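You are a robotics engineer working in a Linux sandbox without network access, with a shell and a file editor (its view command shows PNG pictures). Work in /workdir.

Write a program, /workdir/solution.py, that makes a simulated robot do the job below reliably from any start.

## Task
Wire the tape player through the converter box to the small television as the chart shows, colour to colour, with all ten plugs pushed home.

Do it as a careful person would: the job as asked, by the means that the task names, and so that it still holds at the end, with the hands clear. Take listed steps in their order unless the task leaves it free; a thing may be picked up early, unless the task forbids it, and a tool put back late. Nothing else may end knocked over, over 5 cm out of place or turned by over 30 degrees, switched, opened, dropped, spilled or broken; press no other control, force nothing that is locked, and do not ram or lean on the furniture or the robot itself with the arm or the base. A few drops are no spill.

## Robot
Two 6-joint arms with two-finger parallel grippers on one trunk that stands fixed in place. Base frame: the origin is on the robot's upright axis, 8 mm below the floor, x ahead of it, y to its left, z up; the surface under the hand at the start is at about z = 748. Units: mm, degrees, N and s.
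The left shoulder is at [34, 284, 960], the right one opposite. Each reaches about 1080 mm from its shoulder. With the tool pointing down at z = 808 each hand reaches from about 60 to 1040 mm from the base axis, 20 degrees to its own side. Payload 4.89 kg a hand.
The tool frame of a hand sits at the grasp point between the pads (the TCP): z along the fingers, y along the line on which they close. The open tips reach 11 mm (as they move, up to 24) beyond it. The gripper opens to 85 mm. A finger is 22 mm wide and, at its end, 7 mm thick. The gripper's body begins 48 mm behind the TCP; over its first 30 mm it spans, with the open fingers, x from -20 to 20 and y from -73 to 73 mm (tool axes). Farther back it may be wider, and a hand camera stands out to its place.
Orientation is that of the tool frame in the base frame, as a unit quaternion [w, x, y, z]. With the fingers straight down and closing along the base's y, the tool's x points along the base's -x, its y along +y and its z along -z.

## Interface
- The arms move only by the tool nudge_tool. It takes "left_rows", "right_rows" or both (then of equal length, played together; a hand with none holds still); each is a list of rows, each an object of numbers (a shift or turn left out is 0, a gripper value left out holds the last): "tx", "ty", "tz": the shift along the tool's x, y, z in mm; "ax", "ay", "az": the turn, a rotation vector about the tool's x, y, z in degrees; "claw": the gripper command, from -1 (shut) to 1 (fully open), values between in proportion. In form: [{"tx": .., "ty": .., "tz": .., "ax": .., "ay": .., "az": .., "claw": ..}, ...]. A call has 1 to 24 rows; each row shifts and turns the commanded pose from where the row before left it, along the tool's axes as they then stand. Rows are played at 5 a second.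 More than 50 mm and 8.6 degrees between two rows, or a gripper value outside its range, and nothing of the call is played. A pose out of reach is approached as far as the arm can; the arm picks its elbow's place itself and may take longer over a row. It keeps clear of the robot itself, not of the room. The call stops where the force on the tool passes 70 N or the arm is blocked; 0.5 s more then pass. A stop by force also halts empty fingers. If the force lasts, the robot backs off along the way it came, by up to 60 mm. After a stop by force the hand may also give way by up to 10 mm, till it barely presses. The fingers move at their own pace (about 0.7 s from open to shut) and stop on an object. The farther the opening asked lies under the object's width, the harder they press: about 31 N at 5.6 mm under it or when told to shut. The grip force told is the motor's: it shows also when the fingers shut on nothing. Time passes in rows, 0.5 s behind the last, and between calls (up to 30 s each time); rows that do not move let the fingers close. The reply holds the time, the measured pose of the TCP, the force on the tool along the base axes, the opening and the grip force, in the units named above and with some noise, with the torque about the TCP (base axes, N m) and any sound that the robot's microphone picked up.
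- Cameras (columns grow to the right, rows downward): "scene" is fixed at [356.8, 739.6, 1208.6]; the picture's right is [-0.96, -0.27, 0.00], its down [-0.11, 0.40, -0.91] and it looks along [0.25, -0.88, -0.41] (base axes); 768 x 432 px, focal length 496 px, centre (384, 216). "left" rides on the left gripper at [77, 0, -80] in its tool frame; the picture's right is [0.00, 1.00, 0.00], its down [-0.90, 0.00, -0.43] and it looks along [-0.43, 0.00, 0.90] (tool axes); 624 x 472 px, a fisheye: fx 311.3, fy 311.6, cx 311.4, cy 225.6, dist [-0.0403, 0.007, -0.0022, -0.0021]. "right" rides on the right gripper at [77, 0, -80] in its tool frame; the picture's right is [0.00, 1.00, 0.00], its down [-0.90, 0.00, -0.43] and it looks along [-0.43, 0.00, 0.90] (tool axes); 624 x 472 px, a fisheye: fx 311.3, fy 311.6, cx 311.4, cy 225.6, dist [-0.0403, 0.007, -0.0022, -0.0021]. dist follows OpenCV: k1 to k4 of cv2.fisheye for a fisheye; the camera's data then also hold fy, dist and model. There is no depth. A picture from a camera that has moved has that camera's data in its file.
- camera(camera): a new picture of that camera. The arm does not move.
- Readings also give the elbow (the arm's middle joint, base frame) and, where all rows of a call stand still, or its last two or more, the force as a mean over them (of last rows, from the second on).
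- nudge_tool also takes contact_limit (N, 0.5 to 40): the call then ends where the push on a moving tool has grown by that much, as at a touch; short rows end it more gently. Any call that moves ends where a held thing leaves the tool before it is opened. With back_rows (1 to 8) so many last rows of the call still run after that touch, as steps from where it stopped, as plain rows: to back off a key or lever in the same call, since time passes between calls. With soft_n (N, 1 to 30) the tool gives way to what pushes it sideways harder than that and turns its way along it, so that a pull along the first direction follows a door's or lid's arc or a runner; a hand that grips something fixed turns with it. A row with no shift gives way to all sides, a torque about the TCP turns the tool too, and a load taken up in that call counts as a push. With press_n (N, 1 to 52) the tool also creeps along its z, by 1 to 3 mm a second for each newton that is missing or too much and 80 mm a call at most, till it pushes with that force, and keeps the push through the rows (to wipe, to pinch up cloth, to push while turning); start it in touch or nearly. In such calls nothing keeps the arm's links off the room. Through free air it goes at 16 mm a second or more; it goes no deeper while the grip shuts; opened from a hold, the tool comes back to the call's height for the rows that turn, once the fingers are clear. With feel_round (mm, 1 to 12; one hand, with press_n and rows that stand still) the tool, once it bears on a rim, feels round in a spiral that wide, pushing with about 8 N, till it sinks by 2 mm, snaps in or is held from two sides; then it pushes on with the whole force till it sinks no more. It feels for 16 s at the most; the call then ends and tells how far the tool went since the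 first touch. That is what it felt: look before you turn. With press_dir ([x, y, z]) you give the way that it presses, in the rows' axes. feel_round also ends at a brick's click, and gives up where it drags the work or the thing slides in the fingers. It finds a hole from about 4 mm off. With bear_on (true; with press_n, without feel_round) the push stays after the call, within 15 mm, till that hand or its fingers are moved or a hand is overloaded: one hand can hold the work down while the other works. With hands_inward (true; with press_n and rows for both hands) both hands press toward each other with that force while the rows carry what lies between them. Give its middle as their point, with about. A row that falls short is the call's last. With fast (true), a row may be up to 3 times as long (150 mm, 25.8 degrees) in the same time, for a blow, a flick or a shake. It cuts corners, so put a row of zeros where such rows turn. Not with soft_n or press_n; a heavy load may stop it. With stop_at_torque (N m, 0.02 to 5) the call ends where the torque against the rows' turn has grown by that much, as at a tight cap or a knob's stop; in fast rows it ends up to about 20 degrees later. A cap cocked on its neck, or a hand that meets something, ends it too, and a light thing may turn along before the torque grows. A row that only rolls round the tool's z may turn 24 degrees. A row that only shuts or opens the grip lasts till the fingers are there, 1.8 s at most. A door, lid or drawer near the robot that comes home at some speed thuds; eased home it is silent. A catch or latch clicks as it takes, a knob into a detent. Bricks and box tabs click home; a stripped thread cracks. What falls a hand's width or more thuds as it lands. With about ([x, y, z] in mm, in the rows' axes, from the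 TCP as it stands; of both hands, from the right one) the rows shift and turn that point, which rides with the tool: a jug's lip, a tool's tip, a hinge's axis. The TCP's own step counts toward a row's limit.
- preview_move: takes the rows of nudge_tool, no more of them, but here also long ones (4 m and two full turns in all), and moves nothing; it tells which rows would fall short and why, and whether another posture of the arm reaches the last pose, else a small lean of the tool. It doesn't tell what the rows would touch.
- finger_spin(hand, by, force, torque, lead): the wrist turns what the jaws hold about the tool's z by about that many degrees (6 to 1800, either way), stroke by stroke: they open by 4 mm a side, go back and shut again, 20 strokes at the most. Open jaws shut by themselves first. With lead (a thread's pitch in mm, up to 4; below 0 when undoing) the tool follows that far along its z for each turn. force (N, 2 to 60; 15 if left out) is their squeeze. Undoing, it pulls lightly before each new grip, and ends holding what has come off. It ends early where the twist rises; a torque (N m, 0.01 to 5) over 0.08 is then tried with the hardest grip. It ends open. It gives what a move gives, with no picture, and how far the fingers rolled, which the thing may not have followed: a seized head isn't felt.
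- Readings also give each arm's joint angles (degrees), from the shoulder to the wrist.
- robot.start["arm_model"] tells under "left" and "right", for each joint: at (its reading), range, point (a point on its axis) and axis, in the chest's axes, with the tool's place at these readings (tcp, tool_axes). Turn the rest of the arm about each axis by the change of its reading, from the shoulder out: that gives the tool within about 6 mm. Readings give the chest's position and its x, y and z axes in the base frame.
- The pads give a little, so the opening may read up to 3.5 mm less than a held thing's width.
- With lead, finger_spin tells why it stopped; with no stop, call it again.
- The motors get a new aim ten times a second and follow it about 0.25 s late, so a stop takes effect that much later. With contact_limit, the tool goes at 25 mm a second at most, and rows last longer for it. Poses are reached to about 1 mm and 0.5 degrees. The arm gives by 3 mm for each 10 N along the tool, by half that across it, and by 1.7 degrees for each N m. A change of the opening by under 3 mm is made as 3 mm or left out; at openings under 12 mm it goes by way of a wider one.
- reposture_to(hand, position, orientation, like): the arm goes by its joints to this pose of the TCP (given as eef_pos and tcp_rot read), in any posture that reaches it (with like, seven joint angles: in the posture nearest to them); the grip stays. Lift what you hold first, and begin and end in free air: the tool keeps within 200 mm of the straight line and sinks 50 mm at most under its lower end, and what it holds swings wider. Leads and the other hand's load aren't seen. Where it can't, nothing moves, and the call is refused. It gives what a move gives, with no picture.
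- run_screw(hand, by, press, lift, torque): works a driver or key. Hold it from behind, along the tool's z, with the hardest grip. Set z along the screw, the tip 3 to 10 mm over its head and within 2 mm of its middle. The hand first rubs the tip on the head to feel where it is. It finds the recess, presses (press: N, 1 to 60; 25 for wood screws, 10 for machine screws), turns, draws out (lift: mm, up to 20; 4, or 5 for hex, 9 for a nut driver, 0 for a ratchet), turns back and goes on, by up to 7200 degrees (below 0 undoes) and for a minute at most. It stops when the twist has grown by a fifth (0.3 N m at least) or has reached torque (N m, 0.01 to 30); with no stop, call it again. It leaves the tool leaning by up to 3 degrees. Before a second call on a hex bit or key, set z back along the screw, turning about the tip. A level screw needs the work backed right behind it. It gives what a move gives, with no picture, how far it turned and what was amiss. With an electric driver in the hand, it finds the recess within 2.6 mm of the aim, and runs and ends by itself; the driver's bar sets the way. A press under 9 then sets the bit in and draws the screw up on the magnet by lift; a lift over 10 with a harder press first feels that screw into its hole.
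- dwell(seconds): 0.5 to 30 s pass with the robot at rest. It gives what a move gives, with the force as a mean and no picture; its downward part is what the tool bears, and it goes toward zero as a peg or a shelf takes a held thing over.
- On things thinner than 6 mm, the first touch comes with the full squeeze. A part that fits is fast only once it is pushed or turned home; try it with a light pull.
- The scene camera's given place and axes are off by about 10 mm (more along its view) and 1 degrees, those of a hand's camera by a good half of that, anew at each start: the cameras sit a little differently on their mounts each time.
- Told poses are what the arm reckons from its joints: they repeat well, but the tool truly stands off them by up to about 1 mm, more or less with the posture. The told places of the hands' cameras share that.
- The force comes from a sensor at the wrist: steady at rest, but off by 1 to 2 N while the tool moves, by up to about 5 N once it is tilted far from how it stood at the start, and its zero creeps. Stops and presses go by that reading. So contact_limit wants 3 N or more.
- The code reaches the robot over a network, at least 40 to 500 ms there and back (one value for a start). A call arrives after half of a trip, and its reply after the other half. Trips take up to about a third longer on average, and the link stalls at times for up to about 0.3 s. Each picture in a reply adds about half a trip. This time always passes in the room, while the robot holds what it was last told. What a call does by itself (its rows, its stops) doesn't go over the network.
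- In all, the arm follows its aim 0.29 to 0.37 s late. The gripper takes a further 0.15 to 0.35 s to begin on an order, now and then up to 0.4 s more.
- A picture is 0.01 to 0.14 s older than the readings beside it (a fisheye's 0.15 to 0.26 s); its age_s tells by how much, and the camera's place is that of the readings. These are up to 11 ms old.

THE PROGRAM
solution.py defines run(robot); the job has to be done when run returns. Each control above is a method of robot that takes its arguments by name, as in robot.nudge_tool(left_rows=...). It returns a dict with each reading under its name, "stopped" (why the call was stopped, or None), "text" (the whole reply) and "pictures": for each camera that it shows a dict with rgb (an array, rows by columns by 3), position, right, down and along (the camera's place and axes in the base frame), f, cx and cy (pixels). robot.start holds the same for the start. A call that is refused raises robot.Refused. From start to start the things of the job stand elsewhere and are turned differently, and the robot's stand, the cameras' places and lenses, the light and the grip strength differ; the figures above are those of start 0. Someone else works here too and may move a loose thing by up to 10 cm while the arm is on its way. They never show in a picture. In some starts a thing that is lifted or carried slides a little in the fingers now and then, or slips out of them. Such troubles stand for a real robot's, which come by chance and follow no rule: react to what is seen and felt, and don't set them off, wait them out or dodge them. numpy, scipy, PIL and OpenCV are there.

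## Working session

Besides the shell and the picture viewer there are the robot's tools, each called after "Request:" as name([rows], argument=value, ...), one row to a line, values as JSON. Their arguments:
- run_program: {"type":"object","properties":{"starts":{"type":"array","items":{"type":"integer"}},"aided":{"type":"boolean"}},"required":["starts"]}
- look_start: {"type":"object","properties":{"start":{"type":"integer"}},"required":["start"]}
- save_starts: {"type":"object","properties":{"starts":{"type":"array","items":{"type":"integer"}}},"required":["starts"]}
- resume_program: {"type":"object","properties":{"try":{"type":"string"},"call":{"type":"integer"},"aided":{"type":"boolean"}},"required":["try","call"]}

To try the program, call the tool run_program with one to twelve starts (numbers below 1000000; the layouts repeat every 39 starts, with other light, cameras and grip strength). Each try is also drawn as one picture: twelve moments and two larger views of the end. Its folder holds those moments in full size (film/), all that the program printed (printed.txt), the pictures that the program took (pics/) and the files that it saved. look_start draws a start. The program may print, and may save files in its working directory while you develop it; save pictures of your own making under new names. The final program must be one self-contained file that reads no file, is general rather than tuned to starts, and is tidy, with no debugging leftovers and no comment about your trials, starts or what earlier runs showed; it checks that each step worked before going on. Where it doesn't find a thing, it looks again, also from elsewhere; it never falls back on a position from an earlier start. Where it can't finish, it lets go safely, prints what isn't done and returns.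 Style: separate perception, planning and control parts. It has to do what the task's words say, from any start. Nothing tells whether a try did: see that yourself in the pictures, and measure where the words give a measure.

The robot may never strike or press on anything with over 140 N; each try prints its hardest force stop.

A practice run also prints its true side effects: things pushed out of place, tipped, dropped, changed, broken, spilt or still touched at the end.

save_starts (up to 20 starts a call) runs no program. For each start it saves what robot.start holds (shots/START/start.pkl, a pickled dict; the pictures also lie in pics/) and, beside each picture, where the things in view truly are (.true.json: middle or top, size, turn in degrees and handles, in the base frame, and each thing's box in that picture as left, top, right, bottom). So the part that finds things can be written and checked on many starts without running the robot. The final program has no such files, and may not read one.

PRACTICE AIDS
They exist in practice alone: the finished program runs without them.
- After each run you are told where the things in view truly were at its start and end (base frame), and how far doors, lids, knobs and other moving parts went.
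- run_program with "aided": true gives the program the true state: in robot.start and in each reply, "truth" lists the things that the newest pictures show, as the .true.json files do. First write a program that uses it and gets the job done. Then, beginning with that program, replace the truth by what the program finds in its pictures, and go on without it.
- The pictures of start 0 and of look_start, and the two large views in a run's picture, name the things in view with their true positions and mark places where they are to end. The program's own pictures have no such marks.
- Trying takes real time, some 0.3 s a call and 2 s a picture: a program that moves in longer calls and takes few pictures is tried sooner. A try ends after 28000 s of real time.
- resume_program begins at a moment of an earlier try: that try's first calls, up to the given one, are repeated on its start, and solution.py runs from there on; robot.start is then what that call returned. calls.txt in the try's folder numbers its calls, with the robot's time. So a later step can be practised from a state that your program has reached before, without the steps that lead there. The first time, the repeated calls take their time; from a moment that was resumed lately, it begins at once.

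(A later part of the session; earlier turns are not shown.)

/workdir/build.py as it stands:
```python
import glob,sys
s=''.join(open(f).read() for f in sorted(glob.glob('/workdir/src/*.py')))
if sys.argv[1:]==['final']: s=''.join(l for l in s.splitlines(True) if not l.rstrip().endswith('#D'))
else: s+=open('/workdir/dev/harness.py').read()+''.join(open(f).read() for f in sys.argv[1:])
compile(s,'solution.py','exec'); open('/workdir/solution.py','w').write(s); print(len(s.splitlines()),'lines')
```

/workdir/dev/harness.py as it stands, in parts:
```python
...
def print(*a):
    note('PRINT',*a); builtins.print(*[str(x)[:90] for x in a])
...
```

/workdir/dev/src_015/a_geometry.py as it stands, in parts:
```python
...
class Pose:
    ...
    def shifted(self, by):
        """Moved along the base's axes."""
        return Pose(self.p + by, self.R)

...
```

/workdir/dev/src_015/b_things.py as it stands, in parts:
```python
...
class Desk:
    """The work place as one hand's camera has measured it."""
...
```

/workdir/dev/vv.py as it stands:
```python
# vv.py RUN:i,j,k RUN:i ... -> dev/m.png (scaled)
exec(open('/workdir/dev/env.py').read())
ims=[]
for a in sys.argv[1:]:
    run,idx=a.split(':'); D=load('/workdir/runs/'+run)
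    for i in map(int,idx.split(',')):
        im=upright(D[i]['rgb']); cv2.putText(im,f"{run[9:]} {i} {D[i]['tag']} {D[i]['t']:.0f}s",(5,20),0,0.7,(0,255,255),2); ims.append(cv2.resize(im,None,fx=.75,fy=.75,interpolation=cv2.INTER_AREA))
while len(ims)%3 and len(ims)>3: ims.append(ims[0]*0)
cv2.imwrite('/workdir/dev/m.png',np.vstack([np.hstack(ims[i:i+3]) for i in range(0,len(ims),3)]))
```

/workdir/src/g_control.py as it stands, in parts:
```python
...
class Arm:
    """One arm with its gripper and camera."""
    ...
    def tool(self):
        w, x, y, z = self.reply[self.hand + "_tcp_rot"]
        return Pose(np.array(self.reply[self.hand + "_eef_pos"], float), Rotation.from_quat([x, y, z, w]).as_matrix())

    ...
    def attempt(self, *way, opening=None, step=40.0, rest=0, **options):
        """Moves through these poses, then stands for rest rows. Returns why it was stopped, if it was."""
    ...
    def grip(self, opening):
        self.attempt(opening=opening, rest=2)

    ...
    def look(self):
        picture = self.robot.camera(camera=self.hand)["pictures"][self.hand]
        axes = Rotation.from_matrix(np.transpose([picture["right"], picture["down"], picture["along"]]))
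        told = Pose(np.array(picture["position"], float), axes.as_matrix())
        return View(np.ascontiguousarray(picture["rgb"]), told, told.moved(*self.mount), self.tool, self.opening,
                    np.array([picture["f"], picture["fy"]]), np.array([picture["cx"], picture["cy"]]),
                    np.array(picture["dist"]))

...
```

Request:
run_program(starts=[120,137,140,151,128,117,124,126,131,141,146,155], aided=true)

```text
start 120: the program ran to its end; ended at 1077 s after 736 calls; force stops 0; side effects: none; picture: runs/020_start120/film.png
truly, at the start (base frame, mm): white audio lead middle [591.0, 110.0, 746.0]; white audio plug middle [705.0, 174.0, 751.0], turned -81.0 degrees; white audio plug middle [722.0, 66.0, 751.0], turned -90.0 degrees; yellow video lead middle [674.0, 34.0, 749.0]; yellow video plug middle [803.0, 107.0, 751.0], turned -80.0 degrees; yellow video plug middle [785.0, -3.0, 751.0], turned -76.0 degrees; red audio lead middle [671.0, -82.0, 748.0]; red audio plug middle [784.0, -39.0, 751.0], turned -100.0 degrees; red audio plug middle [800.0, -146.0, 751.0], turned -98.0 degrees; black picture lead middle [672.0, -92.0, 750.0]; black picture plug middle [811.0, -130.0, 751.0], turned -121.0 degrees; black picture plug middle [727.0, -187.0, 751.0], turned -112.0 degrees; grey power lead middle [561.0, -296.0, 746.0]; grey power plug middle [677.0, -234.0, 751.0], turned -86.0 degrees; grey power plug middle [684.0, -343.0, 751.0], turned -86.0 degrees
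truly, at the end (base frame, mm): white audio lead middle [766.0, 33.0, 767.0]; white audio plug middle [900.0, 112.0, 788.0], turned -90.0 degrees; white audio plug middle [861.0, -67.0, 787.0], turned -95.0 degrees; yellow video lead middle [776.0, 28.0, 763.0]; yellow video plug middle [900.0, 151.0, 787.0], turned -89.0 degrees; yellow video plug middle [858.0, -107.0, 787.0], turned -95.0 degrees; red audio lead middle [770.0, 2.0, 761.0]; red audio plug middle [900.0, 72.0, 787.0], turned -90.0 degrees; red audio plug middle [865.0, -27.0, 787.0], turned -95.0 degrees; black picture lead middle [729.0, -245.0, 767.0]; black picture plug middle [850.0, -162.0, 786.0], turned -93.0 degrees; black picture plug middle [828.0, -361.0, 787.0], turned -95.0 degrees; grey power lead middle [722.0, -247.0, 766.0]; grey power plug middle [846.0, -211.0, 786.0], turned -97.0 degrees; grey power plug middle [831.0, -312.0, 788.0], turned -94.0 degrees
yellow lead: the fingers shut to 0 mm instead of 4 mm
yellow lead: the fingers shut to 0 mm instead of 12 mm
All ten plugs are home.

start 137: the program ran to its end; ended at 962 s after 646 calls; force stops 0; side effects: none; picture: runs/020_start137/film.png
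truly, at the start (base frame, mm): white audio lead middle [568.0, 197.0, 747.0]; white audio plug middle [691.0, 246.0, 751.0], turned -92.0 degrees; white audio plug middle [688.0, 136.0, 751.0], turned -94.0 degrees; yellow video lead middle [666.0, 164.0, 747.0]; yellow video plug middle [791.0, 214.0, 751.0], turned -93.0 degrees; yellow video plug middle [786.0, 104.0, 751.0], turned -93.0 degrees; red audio lead middle [674.0, -32.0, 747.0]; red audio plug middle [781.0, 49.0, 751.0], turned -77.0 degrees; red audio plug middle [805.0, -59.0, 751.0], turned -77.0 degrees; black picture lead middle [672.0, -92.0, 748.0]; black picture plug middle [777.0, -13.0, 750.0], turned -77.0 degrees; black picture plug middle [800.0, -120.0, 750.0], turned -79.0 degrees; grey power lead middle [630.0, -277.0, 747.0]; grey power plug middle [762.0, -266.0, 751.0], turned -110.0 degrees; grey power plug middle [724.0, -369.0, 750.0], turned -110.0 degrees; small television middle [963.0, -339.0, 843.0], turned -91.0 degrees
truly, at the end (base frame, mm): white audio lead middle [736.0, 106.0, 765.0]; white audio plug middle [859.0, 203.0, 786.0], turned -82.0 degrees; white audio plug middle [844.0, 17.0, 786.0], turned -87.0 degrees; yellow video lead middle [747.0, 108.0, 763.0]; yellow video plug middle [853.0, 242.0, 786.0], turned -82.0 degrees; yellow video plug middle [846.0, -23.0, 786.0], turned -87.0 degrees; red audio lead middle [744.0, 74.0, 781.0]; red audio plug middle [864.0, 163.0, 786.0], turned -82.0 degrees; red audio plug middle [842.0, 57.0, 786.0], turned -87.0 degrees; black picture lead middle [757.0, -168.0, 768.0]; black picture plug middle [846.0, -78.0, 786.0], turned -87.0 degrees; black picture plug middle [879.0, -287.0, 786.0], turned -94.0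 degrees; grey power lead middle [748.0, -189.0, 766.0]; grey power plug middle [849.0, -128.0, 786.0], turned -87.0 degrees; grey power plug middle [881.0, -237.0, 786.0], turned -91.0 degrees
All ten plugs are home.

start 140: the program ran to its end; ended at 1461 s after 762 calls; force stops 1, the hardest at 83 N; side effects: none; picture: runs/020_start140/film.png
truly, at the start (base frame, mm): white audio lead middle [569.0, 154.0, 734.0]; white audio plug middle [698.0, 188.0, 740.0], turned -99.0 degrees; white audio plug middle [681.0, 81.0, 740.0], turned -99.0 degrees; yellow video lead middle [655.0, -5.0, 737.0]; yellow video plug middle [787.0, 20.0, 740.0], turned -104.0 degrees; yellow video plug middle [761.0, -87.0, 740.0], turned -104.0 degrees; red audio lead middle [697.0, -15.0, 740.0]; red audio plug middle [815.0, -43.0, 740.0], turned -117.0 degrees; red audio plug middle [765.0, -141.0, 740.0], turned -117.0 degrees; black picture lead middle [559.0, -147.0, 735.0]; black picture plug middle [675.0, -84.0, 740.0], turned -86.0 degrees; black picture plug middle [682.0, -194.0, 740.0], turned -86.0 degrees; grey power lead middle [672.0, -481.0, 737.0]; grey power plug middle [766.0, -388.0, 740.0], turned -70.0 degrees; grey power plug middle [803.0, -492.0, 740.0], turned -70.0 degrees; small television middle [929.0, -413.0, 833.0], turned -94.0 degrees
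truly, at the end (base frame, mm): white audio lead middle [720.0, 44.0, 757.0]; white audio plug middle [819.0, 137.0, 776.0], turned -101.0 degrees; white audio plug middle [849.0, -47.0, 776.0], turned -94.0 degrees; yellow video lead middle [735.0, 49.0, 756.0]; yellow video plug middle [827.0, 176.0, 776.0], turned -101.0 degrees; yellow video plug middle [847.0, -87.0, 776.0], turned -94.0 degrees; red audio lead middle [713.0, 54.0, 754.0]; red audio plug middle [811.0, 98.0, 776.0], turned -101.0 degrees; red audio plug middle [849.0, -7.0, 776.0], turned -94.0 degrees; black picture lead middle [735.0, -249.0, 754.0]; black picture plug middle [841.0, -142.0, 776.0], turned -92.0 degrees; black picture plug middle [848.0, -357.0, 776.0], turned -95.0 degrees; grey power lead middle [728.0, -247.0, 756.0]; grey power plug middle [838.0, -192.0, 776.0], turned -94.0 degrees; grey power plug middle [851.0, -307.0, 777.0], turned -94.0 degrees
white lead: the lead is held back
white lead: stopped in row 4 (right hand): the force on the tool passed its limit at 83 N 
white lead: the plug isn't where it was seen
All ten plugs are home.

start 151: the program ran to its end; ended at 1078 s after 697 calls; force stops 0; side effects: none; picture: runs/020_start151/film.png
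truly, at the start (base frame, mm): white audio lead middle [596.0, 393.0, 739.0]; white audio plug middle [730.0, 389.0, 742.0], turned -116.0 degrees; white audio plug middle [682.0, 290.0, 742.0], turned -116.0 degrees; yellow video lead middle [649.0, 209.0, 739.0]; yellow video plug middle [781.0, 235.0, 742.0], turned -103.0 degrees; yellow video plug middle [756.0, 128.0, 742.0], turned -103.0 degrees; red audio lead middle [576.0, 20.0, 739.0]; red audio plug middle [696.0, 79.0, 742.0], turned -88.0 degrees; red audio plug middle [700.0, -31.0, 742.0], turned -88.0 degrees; black picture lead middle [583.0, -120.0, 740.0]; black picture plug middle [712.0, -108.0, 742.0], turned -106.0 degrees; black picture plug middle [680.0, -213.0, 742.0], turned -110.0 degrees; grey power lead middle [484.0, -163.0, 737.0]; grey power plug middle [610.0, -125.0, 742.0], turned -100.0 degrees; grey power plug middle [596.0, -234.0, 742.0], turned -97.0 degrees; small television middle [834.0, -330.0, 835.0], turned -98.0 degrees
truly, at the end (base frame, mm): white audio lead middle [684.0, 130.0, 757.0]; white audio plug middle [809.0, 209.0, 778.0], turned -96.0 degrees; white audio plug middle [790.0, 30.0, 778.0], turned -96.0 degrees; yellow video lead middle [696.0, 131.0, 756.0]; yellow video plug middle [814.0, 249.0, 778.0], turned -96.0 degrees; yellow video plug middle [786.0, -9.0, 778.0], turned -96.0 degrees; red audio lead middle [682.0, 129.0, 754.0]; red audio plug middle [805.0, 169.0, 778.0], turned -96.0 degrees; red audio plug middle [794.0, 70.0, 778.0], turned -96.0 degrees; black picture lead middle [657.0, -154.0, 756.0]; black picture plug middle [777.0, -64.0, 778.0], turned -96.0 degrees; black picture plug middle [758.0, -268.0, 778.0], turned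 -99.0 degrees; grey power lead middle [652.0, -158.0, 757.0]; grey power plug middle [772.0, -114.0, 778.0], turned -96.0 degrees; grey power plug middle [765.0, -219.0, 778.0], turned -98.0 degrees
grey lead: the fingers came down on something
All ten plugs are home.

start 128: the program ran to its end; ended at 1206 s after 715 calls; force stops 0; side effects: none; picture: runs/020_start128/film.png
truly, at the start (base frame, mm): white audio lead middle [611.0, 281.0, 736.0]; white audio plug middle [730.0, 349.0, 738.0], turned -84.0 degrees; white audio plug middle [734.0, 240.0, 738.0], turned -83.0 degrees; yellow video lead middle [609.0, 194.0, 735.0]; yellow video plug middle [743.0, 195.0, 738.0], turned -113.0 degrees; yellow video plug middle [699.0, 94.0, 738.0], turned -114.0 degrees; red audio lead middle [628.0, 48.0, 735.0]; red audio plug middle [760.0, 25.0, 738.0], turned -124.0 degrees; red audio plug middle [699.0, -66.0, 738.0], turned -124.0 degrees; black picture lead middle [605.0, -167.0, 735.0]; black picture plug middle [731.0, -129.0, 738.0], turned -98.0 degrees; black picture plug middle [716.0, -238.0, 738.0], turned -98.0 degrees; grey power lead middle [632.0, -280.0, 735.0]; grey power plug middle [773.0, -288.0, 738.0], turned -128.0 degrees; grey power plug middle [705.0, -375.0, 738.0], turned -128.0 degrees; tape player middle [985.0, 294.0, 777.0], turned -88.0 degrees
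truly, at the end (base frame, mm): white audio lead middle [734.0, 105.0, 755.0]; white audio plug middle [870.0, 184.0, 774.0], turned -86.0 degrees; white audio plug middle [829.0, 9.0, 774.0], turned -94.0 degrees; yellow video lead middle [741.0, 104.0, 753.0]; yellow video plug middle [867.0, 224.0, 774.0], turned -85.0 degrees; yellow video plug middle [826.0, -30.0, 774.0], turned -94.0 degrees; red audio lead middle [734.0, 99.0, 751.0]; red audio plug middle [873.0, 144.0, 774.0], turned -86.0 degrees; red audio plug middle [831.0, 49.0, 774.0], turned -93.0 degrees; black picture lead middle [704.0, -188.0, 752.0]; black picture plug middle [820.0, -86.0, 774.0], turned -92.0 degrees; black picture plug middle [807.0, -294.0, 774.0], turned -95.0 degrees; grey power lead middle [697.0, -195.0, 752.0]; grey power plug middle [817.0, -135.0, 774.0], turned -94.0 degrees; grey power plug middle [810.0, -245.0, 774.0], turned -94.0 degrees
All ten plugs are home.

start 117: the program ran to its end; ended at 888 s after 662 calls; force stops 0; side effects: none; picture: runs/020_start117/film.png
truly, at the start (base frame, mm): white audio lead middle [554.0, 274.0, 743.0]; white audio plug middle [674.0, 333.0, 747.0], turned -88.0 degrees; white audio plug middle [678.0, 223.0, 747.0], turned -88.0 degrees; yellow video lead middle [585.0, 147.0, 743.0]; yellow video plug middle [719.0, 158.0, 747.0], turned -110.0 degrees; yellow video plug middle [682.0, 55.0, 747.0], turned -110.0 degrees; red audio lead middle [574.0, -23.0, 743.0]; red audio plug middle [705.0, 5.0, 747.0], turned -102.0 degrees; red audio plug middle [682.0, -102.0, 747.0], turned -102.0 degrees; black picture lead middle [474.0, -80.0, 744.0]; black picture plug middle [591.0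, -20.0, 747.0], turned -87.0 degrees; black picture plug middle [595.0, -130.0, 747.0], turned -88.0 degrees; grey power lead middle [504.0, -375.0, 743.0]; grey power plug middle [623.0, -317.0, 747.0], turned -89.0 degrees; grey power plug middle [625.0, -428.0, 747.0], turned -89.0 degrees; small television middle [789.0, -357.0, 840.0], turned -93.0 degrees
truly, at the end (base frame, mm): white audio lead middle [632.0, 88.0, 762.0]; white audio plug middle [756.0, 171.0, 783.0], turned -95.0 degrees; white audio plug middle [737.0, -13.0, 783.0], turned -95.0 degrees; yellow video lead middle [644.0, 88.0, 760.0]; yellow video plug middle [760.0, 210.0, 783.0], turned -94.0 degrees; yellow video plug middle [733.0, -53.0, 783.0], turned -95.0 degrees; red audio lead middle [629.0, 85.0, 757.0]; red audio plug middle [753.0, 131.0, 783.0], turned -95.0 degrees; red audio plug middle [740.0, 26.0, 783.0], turned -95.0 degrees; black picture lead middle [606.0, -195.0, 760.0]; black picture plug middle [726.0, -108.0, 783.0], turned -94.0 degrees; black picture plug middle [707.0, -302.0, 782.0], turned -94.0 degrees; grey power lead middle [599.0, -192.0, 763.0]; grey power plug middle [722.0, -158.0, 783.0], turned -95.0 degrees; grey power plug middle [709.0, -253.0, 783.0], turned -92.0 degrees; small television middle [789.0, -357.0, 840.0], turned -93.0 degrees
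All ten plugs are home.

start 124: the program ran to its end; ended at 1576 s after 930 calls; force stops 0; side effects: none; picture: runs/020_start124/film.png
truly, at the start (base frame, mm): white audio lead middle [477.0, 361.0, 748.0]; white audio plug middle [593.0, 427.0, 753.0], turned -84.0 degrees; white audio plug middle [603.0, 319.0, 753.0], turned -84.0 degrees; yellow video lead middle [562.0, 232.0, 749.0]; yellow video plug middle [690.0, 271.0, 753.0], turned -98.0 degrees; yellow video plug middle [676.0, 162.0, 753.0], turned -98.0 degrees; red audio lead middle [594.0, -41.0, 755.0]; red audio plug middle [697.0, 40.0, 753.0], turned -75.0 degrees; red audio plug middle [725.0, -66.0, 753.0], turned -76.0 degrees; black picture lead middle [500.0, 6.0, 749.0]; black picture plug middle [629.0, 31.0, 753.0], turned -104.0 degrees; black picture plug middle [603.0, -76.0, 753.0], turned -104.0 degrees; grey power lead middle [568.0, -186.0, 749.0]; grey power plug middle [673.0, -106.0, 753.0], turned -78.0 degrees; grey power plug middle [697.0, -214.0, 753.0], turned -78.0 degrees; small television middle [848.0, -251.0, 846.0], turned -99.0 degrees
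truly, at the end (base frame, mm): white audio lead middle [646.0, 175.0, 768.0]; white audio plug middle [765.0, 275.0, 789.0], turned -83.0 degrees; white audio plug middle [759.0, 91.0, 789.0], turned -89.0 degrees; yellow video lead middle [657.0, 180.0, 767.0]; yellow video plug middle [761.0, 315.0, 789.0], turned -83.0 degrees; yellow video plug middle [760.0, 51.0, 789.0], turned -89.0 degrees; red audio lead middle [647.0, 179.0, 772.0]; red audio plug middle [769.0, 236.0, 789.0], turned -84.0 degrees; red audio plug middle [758.0, 131.0, 789.0], turned -88.0 degrees; black picture lead middle [653.0, -95.0, 767.0]; black picture plug middle [759.0, -4.0, 789.0], turned -88.0 degrees; black picture plug middle [773.0, -188.0, 788.0], turned -100.0 degrees; grey power lead middle [654.0, -92.0, 768.0]; grey power plug middle [761.0, -54.0, 789.0], turned -89.0 degrees; grey power plug middle [782.0, -139.0, 789.0], turned -99.0 degrees
black lead: the fingers shut to 17 mm instead of 21 mm
black lead: the fingers shut to 17 mm instead of 21 mm
black lead: the black plug in the converter has to be put in again
All ten plugs are home.

start 126: the program ran to its end; ended at 1078 s after 763 calls; force stops 0; side effects: none; picture: runs/020_start126/film.png
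truly, at the start (base frame, mm): white audio lead middle [587.0, 204.0, 750.0]; white audio plug middle [691.0, 289.0, 753.0], turned -75.0 degrees; white audio plug middle [719.0, 183.0, 753.0], turned -75.0 degrees; yellow video lead middle [460.0, 20.0, 745.0]; yellow video plug middle [593.0, 15.0, 753.0], turned -116.0 degrees; yellow video plug middle [548.0, -74.0, 753.0], turned -109.0 degrees; red audio lead middle [552.0, -228.0, 751.0]; red audio plug middle [661.0, -150.0, 753.0], turned -78.0 degrees; red audio plug middle [683.0, -257.0, 753.0], turned -78.0 degrees; black picture lead middle [537.0, -149.0, 750.0]; black picture plug middle [653.0, -87.0, 753.0], turned -86.0 degrees; black picture plug middle [660.0, -197.0, 753.0], turned -87.0 degrees; grey power lead middle [463.0, -270.0, 750.0]; grey power plug middle [593.0, -247.0, 753.0], turned -103.0 degrees; grey power plug middle [565.0, -352.0, 753.0], turned -105.0 degrees; small television middle [815.0, -429.0, 846.0], turned -94.0 degrees
truly, at the end (base frame, mm): white audio lead middle [655.0, 25.0, 768.0]; white audio plug middle [785.0, 102.0, 789.0], turned -91.0 degrees; white audio plug middle [758.0, -70.0, 789.0], turned -94.0 degrees; yellow video lead middle [665.0, 25.0, 768.0]; yellow video plug middle [786.0, 142.0, 789.0], turned -91.0 degrees; yellow video plug middle [755.0, -110.0, 790.0], turned -94.0 degrees; red audio lead middle [697.0, -47.0, 769.0]; red audio plug middle [784.0, 61.0, 789.0], turned -90.0 degrees; red audio plug middle [760.0, -30.0, 789.0], turned -93.0 degrees; black picture lead middle [647.0, -237.0, 762.0]; black picture plug middle [748.0, -164.0, 789.0], turned -94.0 degrees; black picture plug middle [734.0, -373.0, 789.0], turned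 -96.0 degrees; grey power lead middle [624.0, -263.0, 768.0]; grey power plug middle [745.0, -214.0, 790.0], turned -94.0 degrees; grey power plug middle [737.0, -324.0, 789.0], turned -94.0 degrees; small television middle [815.0, -429.0, 846.0], turned -94.0 degrees
All ten plugs are home.

start 131: the program ran to its end; ended at 1256 s after 718 calls; force stops 0; side effects: none; picture: runs/020_start131/film.png
truly, at the start (base frame, mm): white audio lead middle [443.0, 203.0, 739.0]; white audio plug middle [575.0, 213.0, 749.0], turned -110.0 degrees; white audio plug middle [538.0, 110.0, 749.0], turned -110.0 degrees; yellow video lead middle [576.0, 102.0, 746.0]; yellow video plug middle [705.0, 140.0, 749.0], turned -98.0 degrees; yellow video plug middle [690.0, 31.0, 749.0], turned -98.0 degrees; red audio lead middle [566.0, -146.0, 746.0]; red audio plug middle [693.0, -103.0, 749.0], turned -98.0 degrees; red audio plug middle [678.0, -212.0, 749.0], turned -98.0 degrees; black picture lead middle [459.0, -172.0, 745.0]; black picture plug middle [541.0, -70.0, 749.0], turned -63.0 degrees; black picture plug middle [590.0, -168.0, 749.0], turned -63.0 degrees; grey power lead middle [509.0, -390.0, 746.0]; grey power plug middle [626.0, -330.0, 749.0], turned -88.0 degrees; grey power plug middle [631.0, -440.0, 749.0], turned -88.0 degrees; small television middle [784.0, -424.0, 842.0], turned -97.0 degrees
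truly, at the end (base frame, mm): white audio lead middle [628.0, 45.0, 763.0]; white audio plug middle [751.0, 131.0, 785.0], turned -94.0 degrees; white audio plug middle [735.0, -55.0, 785.0], turned -95.0 degrees; yellow video lead middle [641.0, 47.0, 762.0]; yellow video plug middle [754.0, 171.0, 785.0], turned -93.0 degrees; yellow video plug middle [732.0, -94.0, 785.0], turned -95.0 degrees; red audio lead middle [627.0, 31.0, 761.0]; red audio plug middle [749.0, 91.0, 785.0], turned -93.0 degrees; red audio plug middle [738.0, -15.0, 785.0], turned -94.0 degrees; black picture lead middle [607.0, -246.0, 763.0]; black picture plug middle [725.0, -149.0, 785.0], turned -94.0 degrees; black picture plug middle [706.0, -364.0, 785.0], turned -98.0 degrees; grey power lead middle [601.0, -244.0, 763.0]; grey power plug middle [722.0, -199.0, 785.0], turned -94.0 degrees; grey power plug middle [712.0, -315.0, 786.0], turned -97.0 degrees; small television middle [784.0, -424.0, 842.0], turned -97.0 degrees
white lead: the fingers came down on something
white lead: the fingers shut to 2 mm instead of 4 mm
All ten plugs are home.

start 141: the program ran to its end; ended at 1017 s after 650 calls; force stops 0; side effects: none; picture: runs/020_start141/film.png
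truly, at the start (base frame, mm): white audio lead middle [675.0, 191.0, 747.0]; white audio plug middle [805.0, 224.0, 750.0], turned -100.0 degrees; white audio plug middle [786.0, 115.0, 750.0], turned -100.0 degrees; yellow video lead middle [673.0, 41.0, 747.0]; yellow video plug middle [818.0, 52.0, 750.0], turned -110.0 degrees; yellow video plug middle [756.0, -50.0, 750.0], turned -102.0 degrees; red audio lead middle [636.0, -56.0, 748.0]; red audio plug middle [763.0, -10.0, 750.0], turned -94.0 degrees; red audio plug middle [752.0, -120.0, 750.0], turned -94.0 degrees; black picture lead middle [633.0, -193.0, 747.0]; black picture plug middle [759.0, -155.0, 750.0], turned -98.0 degrees; black picture plug middle [745.0, -264.0, 750.0], turned -98.0 degrees; grey power lead middle [534.0, -396.0, 746.0]; grey power plug middle [625.0, -301.0, 750.0], turned -69.0 degrees; grey power plug middle [665.0, -404.0, 750.0], turned -69.0 degrees; small television middle [878.0, -368.0, 843.0], turned -100.0 degrees
truly, at the end (base frame, mm): white audio lead middle [751.0, 73.0, 766.0]; white audio plug middle [885.0, 147.0, 786.0], turned -91.0 degrees; white audio plug middle [847.0, -29.0, 786.0], turned -96.0 degrees; yellow video lead middle [759.0, 67.0, 767.0]; yellow video plug middle [885.0, 187.0, 786.0], turned -90.0 degrees; yellow video plug middle [843.0, -69.0, 786.0], turned -96.0 degrees; red audio lead middle [749.0, 60.0, 765.0]; red audio plug middle [884.0, 108.0, 786.0], turned -91.0 degrees; red audio plug middle [851.0, 10.0, 786.0], turned -95.0 degrees; black picture lead middle [708.0, -197.0, 764.0]; black picture plug middle [835.0, -124.0, 786.0], turned -94.0 degrees; black picture plug middle [804.0, -303.0, 786.0], turned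 -101.0 degrees; grey power lead middle [707.0, -192.0, 766.0]; grey power plug middle [831.0, -173.0, 786.0], turned -96.0 degrees; grey power plug middle [813.0, -255.0, 787.0], turned -100.0 degrees
All ten plugs are home.

start 146: the program ran to its end; ended at 1164 s after 647 calls; force stops 0; side effects: none; picture: runs/020_start146/film.png
truly, at the start (base frame, mm): white audio lead middle [694.0, 221.0, 753.0]; white audio plug middle [784.0, 321.0, 756.0], turned -67.0 degrees; white audio plug middle [827.0, 220.0, 756.0], turned -66.0 degrees; yellow video lead middle [631.0, 135.0, 754.0]; yellow video plug middle [773.0, 151.0, 756.0], turned -105.0 degrees; yellow video plug middle [724.0, 55.0, 756.0], turned -101.0 degrees; red audio lead middle [645.0, -210.0, 753.0]; red audio plug middle [758.0, -141.0, 756.0], turned -84.0 degrees; red audio plug middle [774.0, -250.0, 756.0], turned -83.0 degrees; black picture lead middle [601.0, -221.0, 754.0]; black picture plug middle [728.0, -187.0, 756.0], turned -104.0 degrees; black picture plug middle [707.0, -300.0, 756.0], turned -96.0 degrees; grey power lead middle [605.0, -430.0, 753.0]; grey power plug middle [728.0, -382.0, 756.0], turned -93.0 degrees; grey power plug middle [722.0, -492.0, 756.0], turned -93.0 degrees; small television middle [896.0, -411.0, 849.0], turned -100.0 degrees
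truly, at the end (base frame, mm): white audio lead middle [725.0, 50.0, 772.0]; white audio plug middle [849.0, 131.0, 792.0], turned -94.0 degrees; white audio plug middle [832.0, -48.0, 792.0], turned -95.0 degrees; yellow video lead middle [737.0, 51.0, 769.0]; yellow video plug middle [853.0, 171.0, 792.0], turned -95.0 degrees; yellow video plug middle [829.0, -88.0, 792.0], turned -96.0 degrees; red audio lead middle [723.0, 43.0, 767.0]; red audio plug middle [845.0, 91.0, 792.0], turned -95.0 degrees; red audio plug middle [836.0, -9.0, 792.0], turned -95.0 degrees; black picture lead middle [711.0, -237.0, 769.0]; black picture plug middle [821.0, -143.0, 792.0], turned -95.0 degrees; black picture plug middle [821.0, -347.0, 792.0], turned -100.0 degrees; grey power lead middle [706.0, -236.0, 771.0]; grey power plug middle [817.0, -192.0, 792.0], turned -95.0 degrees; grey power plug middle [830.0, -298.0, 792.0], turned -100.0 degrees
All ten plugs are home.

start 155: the program ran to its end; ended at 915 s after 684 calls; force stops 0; side effects: none; picture: runs/020_start155/film.png
truly, at the start (base frame, mm): white audio lead middle [636.0, 168.0, 736.0]; white audio plug middle [770.0, 177.0, 739.0], turned -110.0 degrees; white audio plug middle [731.0, 73.0, 739.0], turned -109.0 degrees; yellow video lead middle [645.0, 44.0, 736.0]; yellow video plug middle [754.0, 123.0, 739.0], turned -81.0 degrees; yellow video plug middle [776.0, 15.0, 739.0], turned -79.0 degrees; red audio lead middle [618.0, -81.0, 736.0]; red audio plug middle [742.0, -30.0, 739.0], turned -92.0 degrees; red audio plug middle [738.0, -140.0, 739.0], turned -92.0 degrees; black picture lead middle [621.0, -129.0, 737.0]; black picture plug middle [751.0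, -93.0, 739.0], turned -96.0 degrees; black picture plug middle [727.0, -200.0, 739.0], turned -99.0 degrees; grey power lead middle [641.0, -344.0, 736.0]; grey power plug middle [772.0, -365.0, 739.0], turned -124.0 degrees; grey power plug middle [710.0, -457.0, 739.0], turned -124.0 degrees; small television middle [911.0, -405.0, 832.0], turned -86.0 degrees
truly, at the end (base frame, mm): white audio lead middle [718.0, 39.0, 753.0]; white audio plug middle [836.0, 128.0, 775.0], turned -88.0 degrees; white audio plug middle [830.0, -50.0, 775.0], turned -89.0 degrees; yellow video lead middle [729.0, 37.0, 751.0]; yellow video plug middle [835.0, 168.0, 775.0], turned -88.0 degrees; yellow video plug middle [830.0, -90.0, 775.0], turned -90.0 degrees; red audio lead middle [716.0, 27.0, 751.0]; red audio plug middle [837.0, 88.0, 775.0], turned -88.0 degrees; red audio plug middle [829.0, -11.0, 775.0], turned -89.0 degrees; black picture lead middle [719.0, -241.0, 751.0]; black picture plug middle [828.0, -146.0, 774.0], turned -89.0 degrees; black picture plug middle [823.0, -361.0, 775.0], turned -87.0 degrees; grey power lead middle [708.0, -251.0, 753.0]; grey power plug middle [829.0, -196.0, 774.0], turned -89.0 degrees; grey power plug middle [820.0, -312.0, 775.0], turned -86.0 degrees
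All ten plugs are home.
```

```bash
cd /workdir && W=170 dev/lg 020_start140 '=====|HAUL|lead:|Check|PULL|gripped|grasp|landed|lift back|across|STOP|push |mouth|find' | sed -n '/===== white/,$p' | head -40 | sed 's/the commanded pose.*one//'
```

```text
[901s v117] ===== white plug in the converter right
[908s v119] mouth 1.0 [0.19 -0.2 -0.07] 0.0
[922s v123] grasp open 28 snags 9 cost 22 tilt 8 entry [10. 17.32 0.] cord 21 tries 1
[938s v124] STOP stopped in row 1 (right hand): contact [-0.2 0. 1.4]
[938s v124] landed first [-0.19 0.1 -2.72]
[941s v124] landed [-0.44 0.44 -2.68]
[943s v125] gripped 12.0 [-0.74 -0.32 -2.54]
[943s v125] lift back 45 92
[946s v125] STOP stopped in row 1 (right hand): contact [1.8 -1.6 1.2]
[951s v125] STOP stopped in row 1 (right hand): contact [3.4 -1.6 -1.2]
[953s v125] STOP stopped in row 1 (right hand): contact [5.2 -2. -1.3]
[955s v125] STOP stopped in row 1 (right hand): contact [6. -2.5 -1.4]
[958s v125] STOP stopped in row 2 (right hand): contact [5. -1.6 -0.1]
[964s v125] PRINT white lead: the lead is held back
[965s v125] STOP stopped in row 4 (right hand): the force on the tool passed its limit at 83 N (the readings are from after the stop); the commande [-0.7 -0.7 -0.2]
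[965s v125] PRINT white lead: stopped in row 4 (right hand): the force on the tool passed its limit at 83 N (the readings are from after the stop); the commanded pose is 
[994s v130] ===== white plug in the converter left
[1003s v132] mouth 1.0 [0.23 -0.19 -0.01] 0.0
[1016s v136] PRINT white lead: the plug isn't where it was seen
[1049s v141] ===== white plug in the converter right
[1057s v143] mouth 1.0 [0.32 -0.1 0.] 0.0
[1070s v147] grasp open 18 snags 20 cost 33 tilt 15 entry [-10.39 6. 0.] cord 29 tries 2
[1070s v147] HAUL open 14.0 snags 0 cost 0 tilt 3 entry None [-37.06 -0. -5.78] by [-27.6 19.26 0.] [-0.32 0. -6.04]
[1086s v148] landed [0.44 -0.25 -0.52]
[1088s v149] gripped 2.4 [0.57 -0.17 -0.32]
[1116s v151] ===== white plug in the converter right
[1124s v153] mouth 1.0 [0.3 -0.1 -0.05] 0.0
[1138s v157] grasp open 28 snags 0 cost -2 tilt 13 entry None cord 24 tries 1
[1151s v158] landed [-0.32 -0.12 -0.02]
[1153s v159] gripped 12.5 [-0.25 -0.12 -0.14]
[1153s v159] lift back 15 2276
[1173s v161] across [0. 0. 0. 25.]
[1208s v162] push 0 0 home 18.8 TRUE [-4.6 0.2 -3.6] pitch 3 nose [-4.6 0.6 -1.8]
[1224s v163] ===== white plug in the player left
[1231s v165] mouth 0.12 None -5.6
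[1235s v166] find player 0.77 [830.47 135.12 775.75] -11.4
[1242s v168] mouth 0.78 [-0.74 0.04 0.] -0.0
[1255s v172] grasp open 28 snags 0 cost -2 tilt 14 entry None cord 29 tries 1
[1266s v173] landed [-0.04 -0.81 -0.34]
[1268s v174] gripped 12.5 [0.15 -0.92 -0.29]
```

```bash
cd /workdir && python dev/vv.py 020_start140:116,120,123,124,125,146; grep -E " 9(5[5-9]|6[0-9])\.[0-9] " runs/020_start140/calls.txt | tr '\n' ';'
```

```text
499 958.5 s nudge_tool;500 961.3 s nudge_tool;501 963.6 s nudge_tool;502 965.3 s nudge_tool;503 969.2 s nudge_tool;
```

View /workdir/dev/m.png

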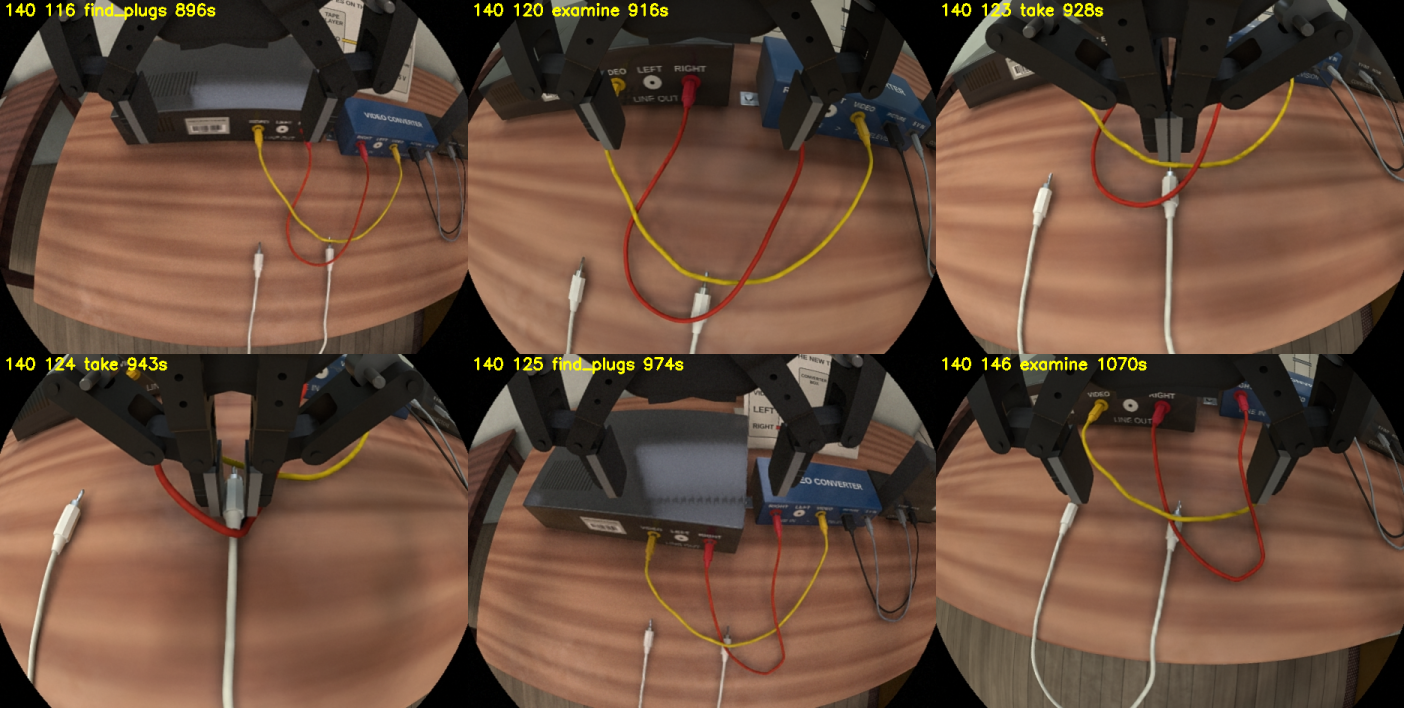

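```bash
cd /workdir && cat > dev/x_hook.py <<'EOF'
def note(*a): builtins.print(*a)
def run(robot):
    arm=Arm(robot,'right',Desk()); ims=[]
    def snap(s):
        arm.attempt(rest=3); builtins.print(s,arm.tool.p,arm.force,arm.opening)
        ims.append(cv2.resize(arm.look().rgb[::-1,::-1,::-1],None,fx=.75,fy=.75))
    snap('start')
    arm.attempt(arm.aim.shifted([40,0,0]),contact_limit=8); snap('fwd')
    arm.grip(0); snap('shut')
    cv2.imwrite('hook.png',np.hstack(ims))
EOF
python build.py dev/x_hook.py
```

```text
1817 lines
```

Request:
resume_program(try="020_start140", call=501, aided=true)

```text
start 140: the program ran to its end; ended at 976 s after 8 calls; force stops 0; side effects: none; picture: runs/021_start140/film.png
truly, at the start (base frame, mm): white audio lead middle [569.0, 154.0, 734.0]; white audio plug middle [698.0, 188.0, 740.0], turned -99.0 degrees; white audio plug middle [681.0, 81.0, 740.0], turned -99.0 degrees; yellow video lead middle [655.0, -5.0, 737.0]; yellow video plug middle [787.0, 20.0, 740.0], turned -104.0 degrees; yellow video plug middle [761.0, -87.0, 740.0], turned -104.0 degrees; red audio lead middle [697.0, -15.0, 740.0]; red audio plug middle [815.0, -43.0, 740.0], turned -117.0 degrees; red audio plug middle [765.0, -141.0, 740.0], turned -117.0 degrees; black picture lead middle [559.0, -147.0, 735.0]; black picture plug middle [675.0, -84.0, 740.0], turned -86.0 degrees; black picture plug middle [682.0, -194.0, 740.0], turned -86.0 degrees; grey power lead middle [672.0, -481.0, 737.0]; grey power plug middle [766.0, -388.0, 740.0], turned -70.0 degrees; grey power plug middle [803.0, -492.0, 740.0], turned -70.0 degrees; small television middle [929.0, -413.0, 833.0], turned -94.0 degrees
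truly, at the end (base frame, mm): white audio lead middle [570.0, 155.0, 734.0]; white audio plug middle [698.0, 189.0, 740.0], turned -100.0 degrees; white audio plug middle [683.0, 82.0, 740.0], turned -100.0 degrees; yellow video lead middle [762.0, 53.0, 755.0]; yellow video plug middle [883.0, 174.0, 776.0], turned -93.0 degrees; yellow video plug middle [847.0, -87.0, 776.0], turned -94.0 degrees; red audio lead middle [749.0, 76.0, 760.0]; red audio plug middle [877.0, 94.0, 776.0], turned -93.0 degrees; red audio plug middle [852.0, -7.0, 776.0], turned -95.0 degrees; black picture lead middle [735.0, -249.0, 754.0]; black picture plug middle [841.0, -142.0, 776.0], turned -92.0 degrees; black picture plug middle [848.0, -357.0, 776.0], turned -95.0 degrees; grey power lead middle [728.0, -247.0, 756.0]; grey power plug middle [838.0, -192.0, 776.0], turned -94.0 degrees; grey power plug middle [851.0, -307.0, 777.0], turned -94.0 degrees; tape player middle [1018.0, 226.0, 779.0], turned -94.0 degrees
start [669.4  81.6 849.7] [ 33.49  -7.85 -10.67] 25.7
fwd [697.8  87.6 852. ] [-0.02 -0.09 -0.37] 25.9
shut [697.8  87.6 852. ] [-0.01 -0.05 -0.37] 0.0
```

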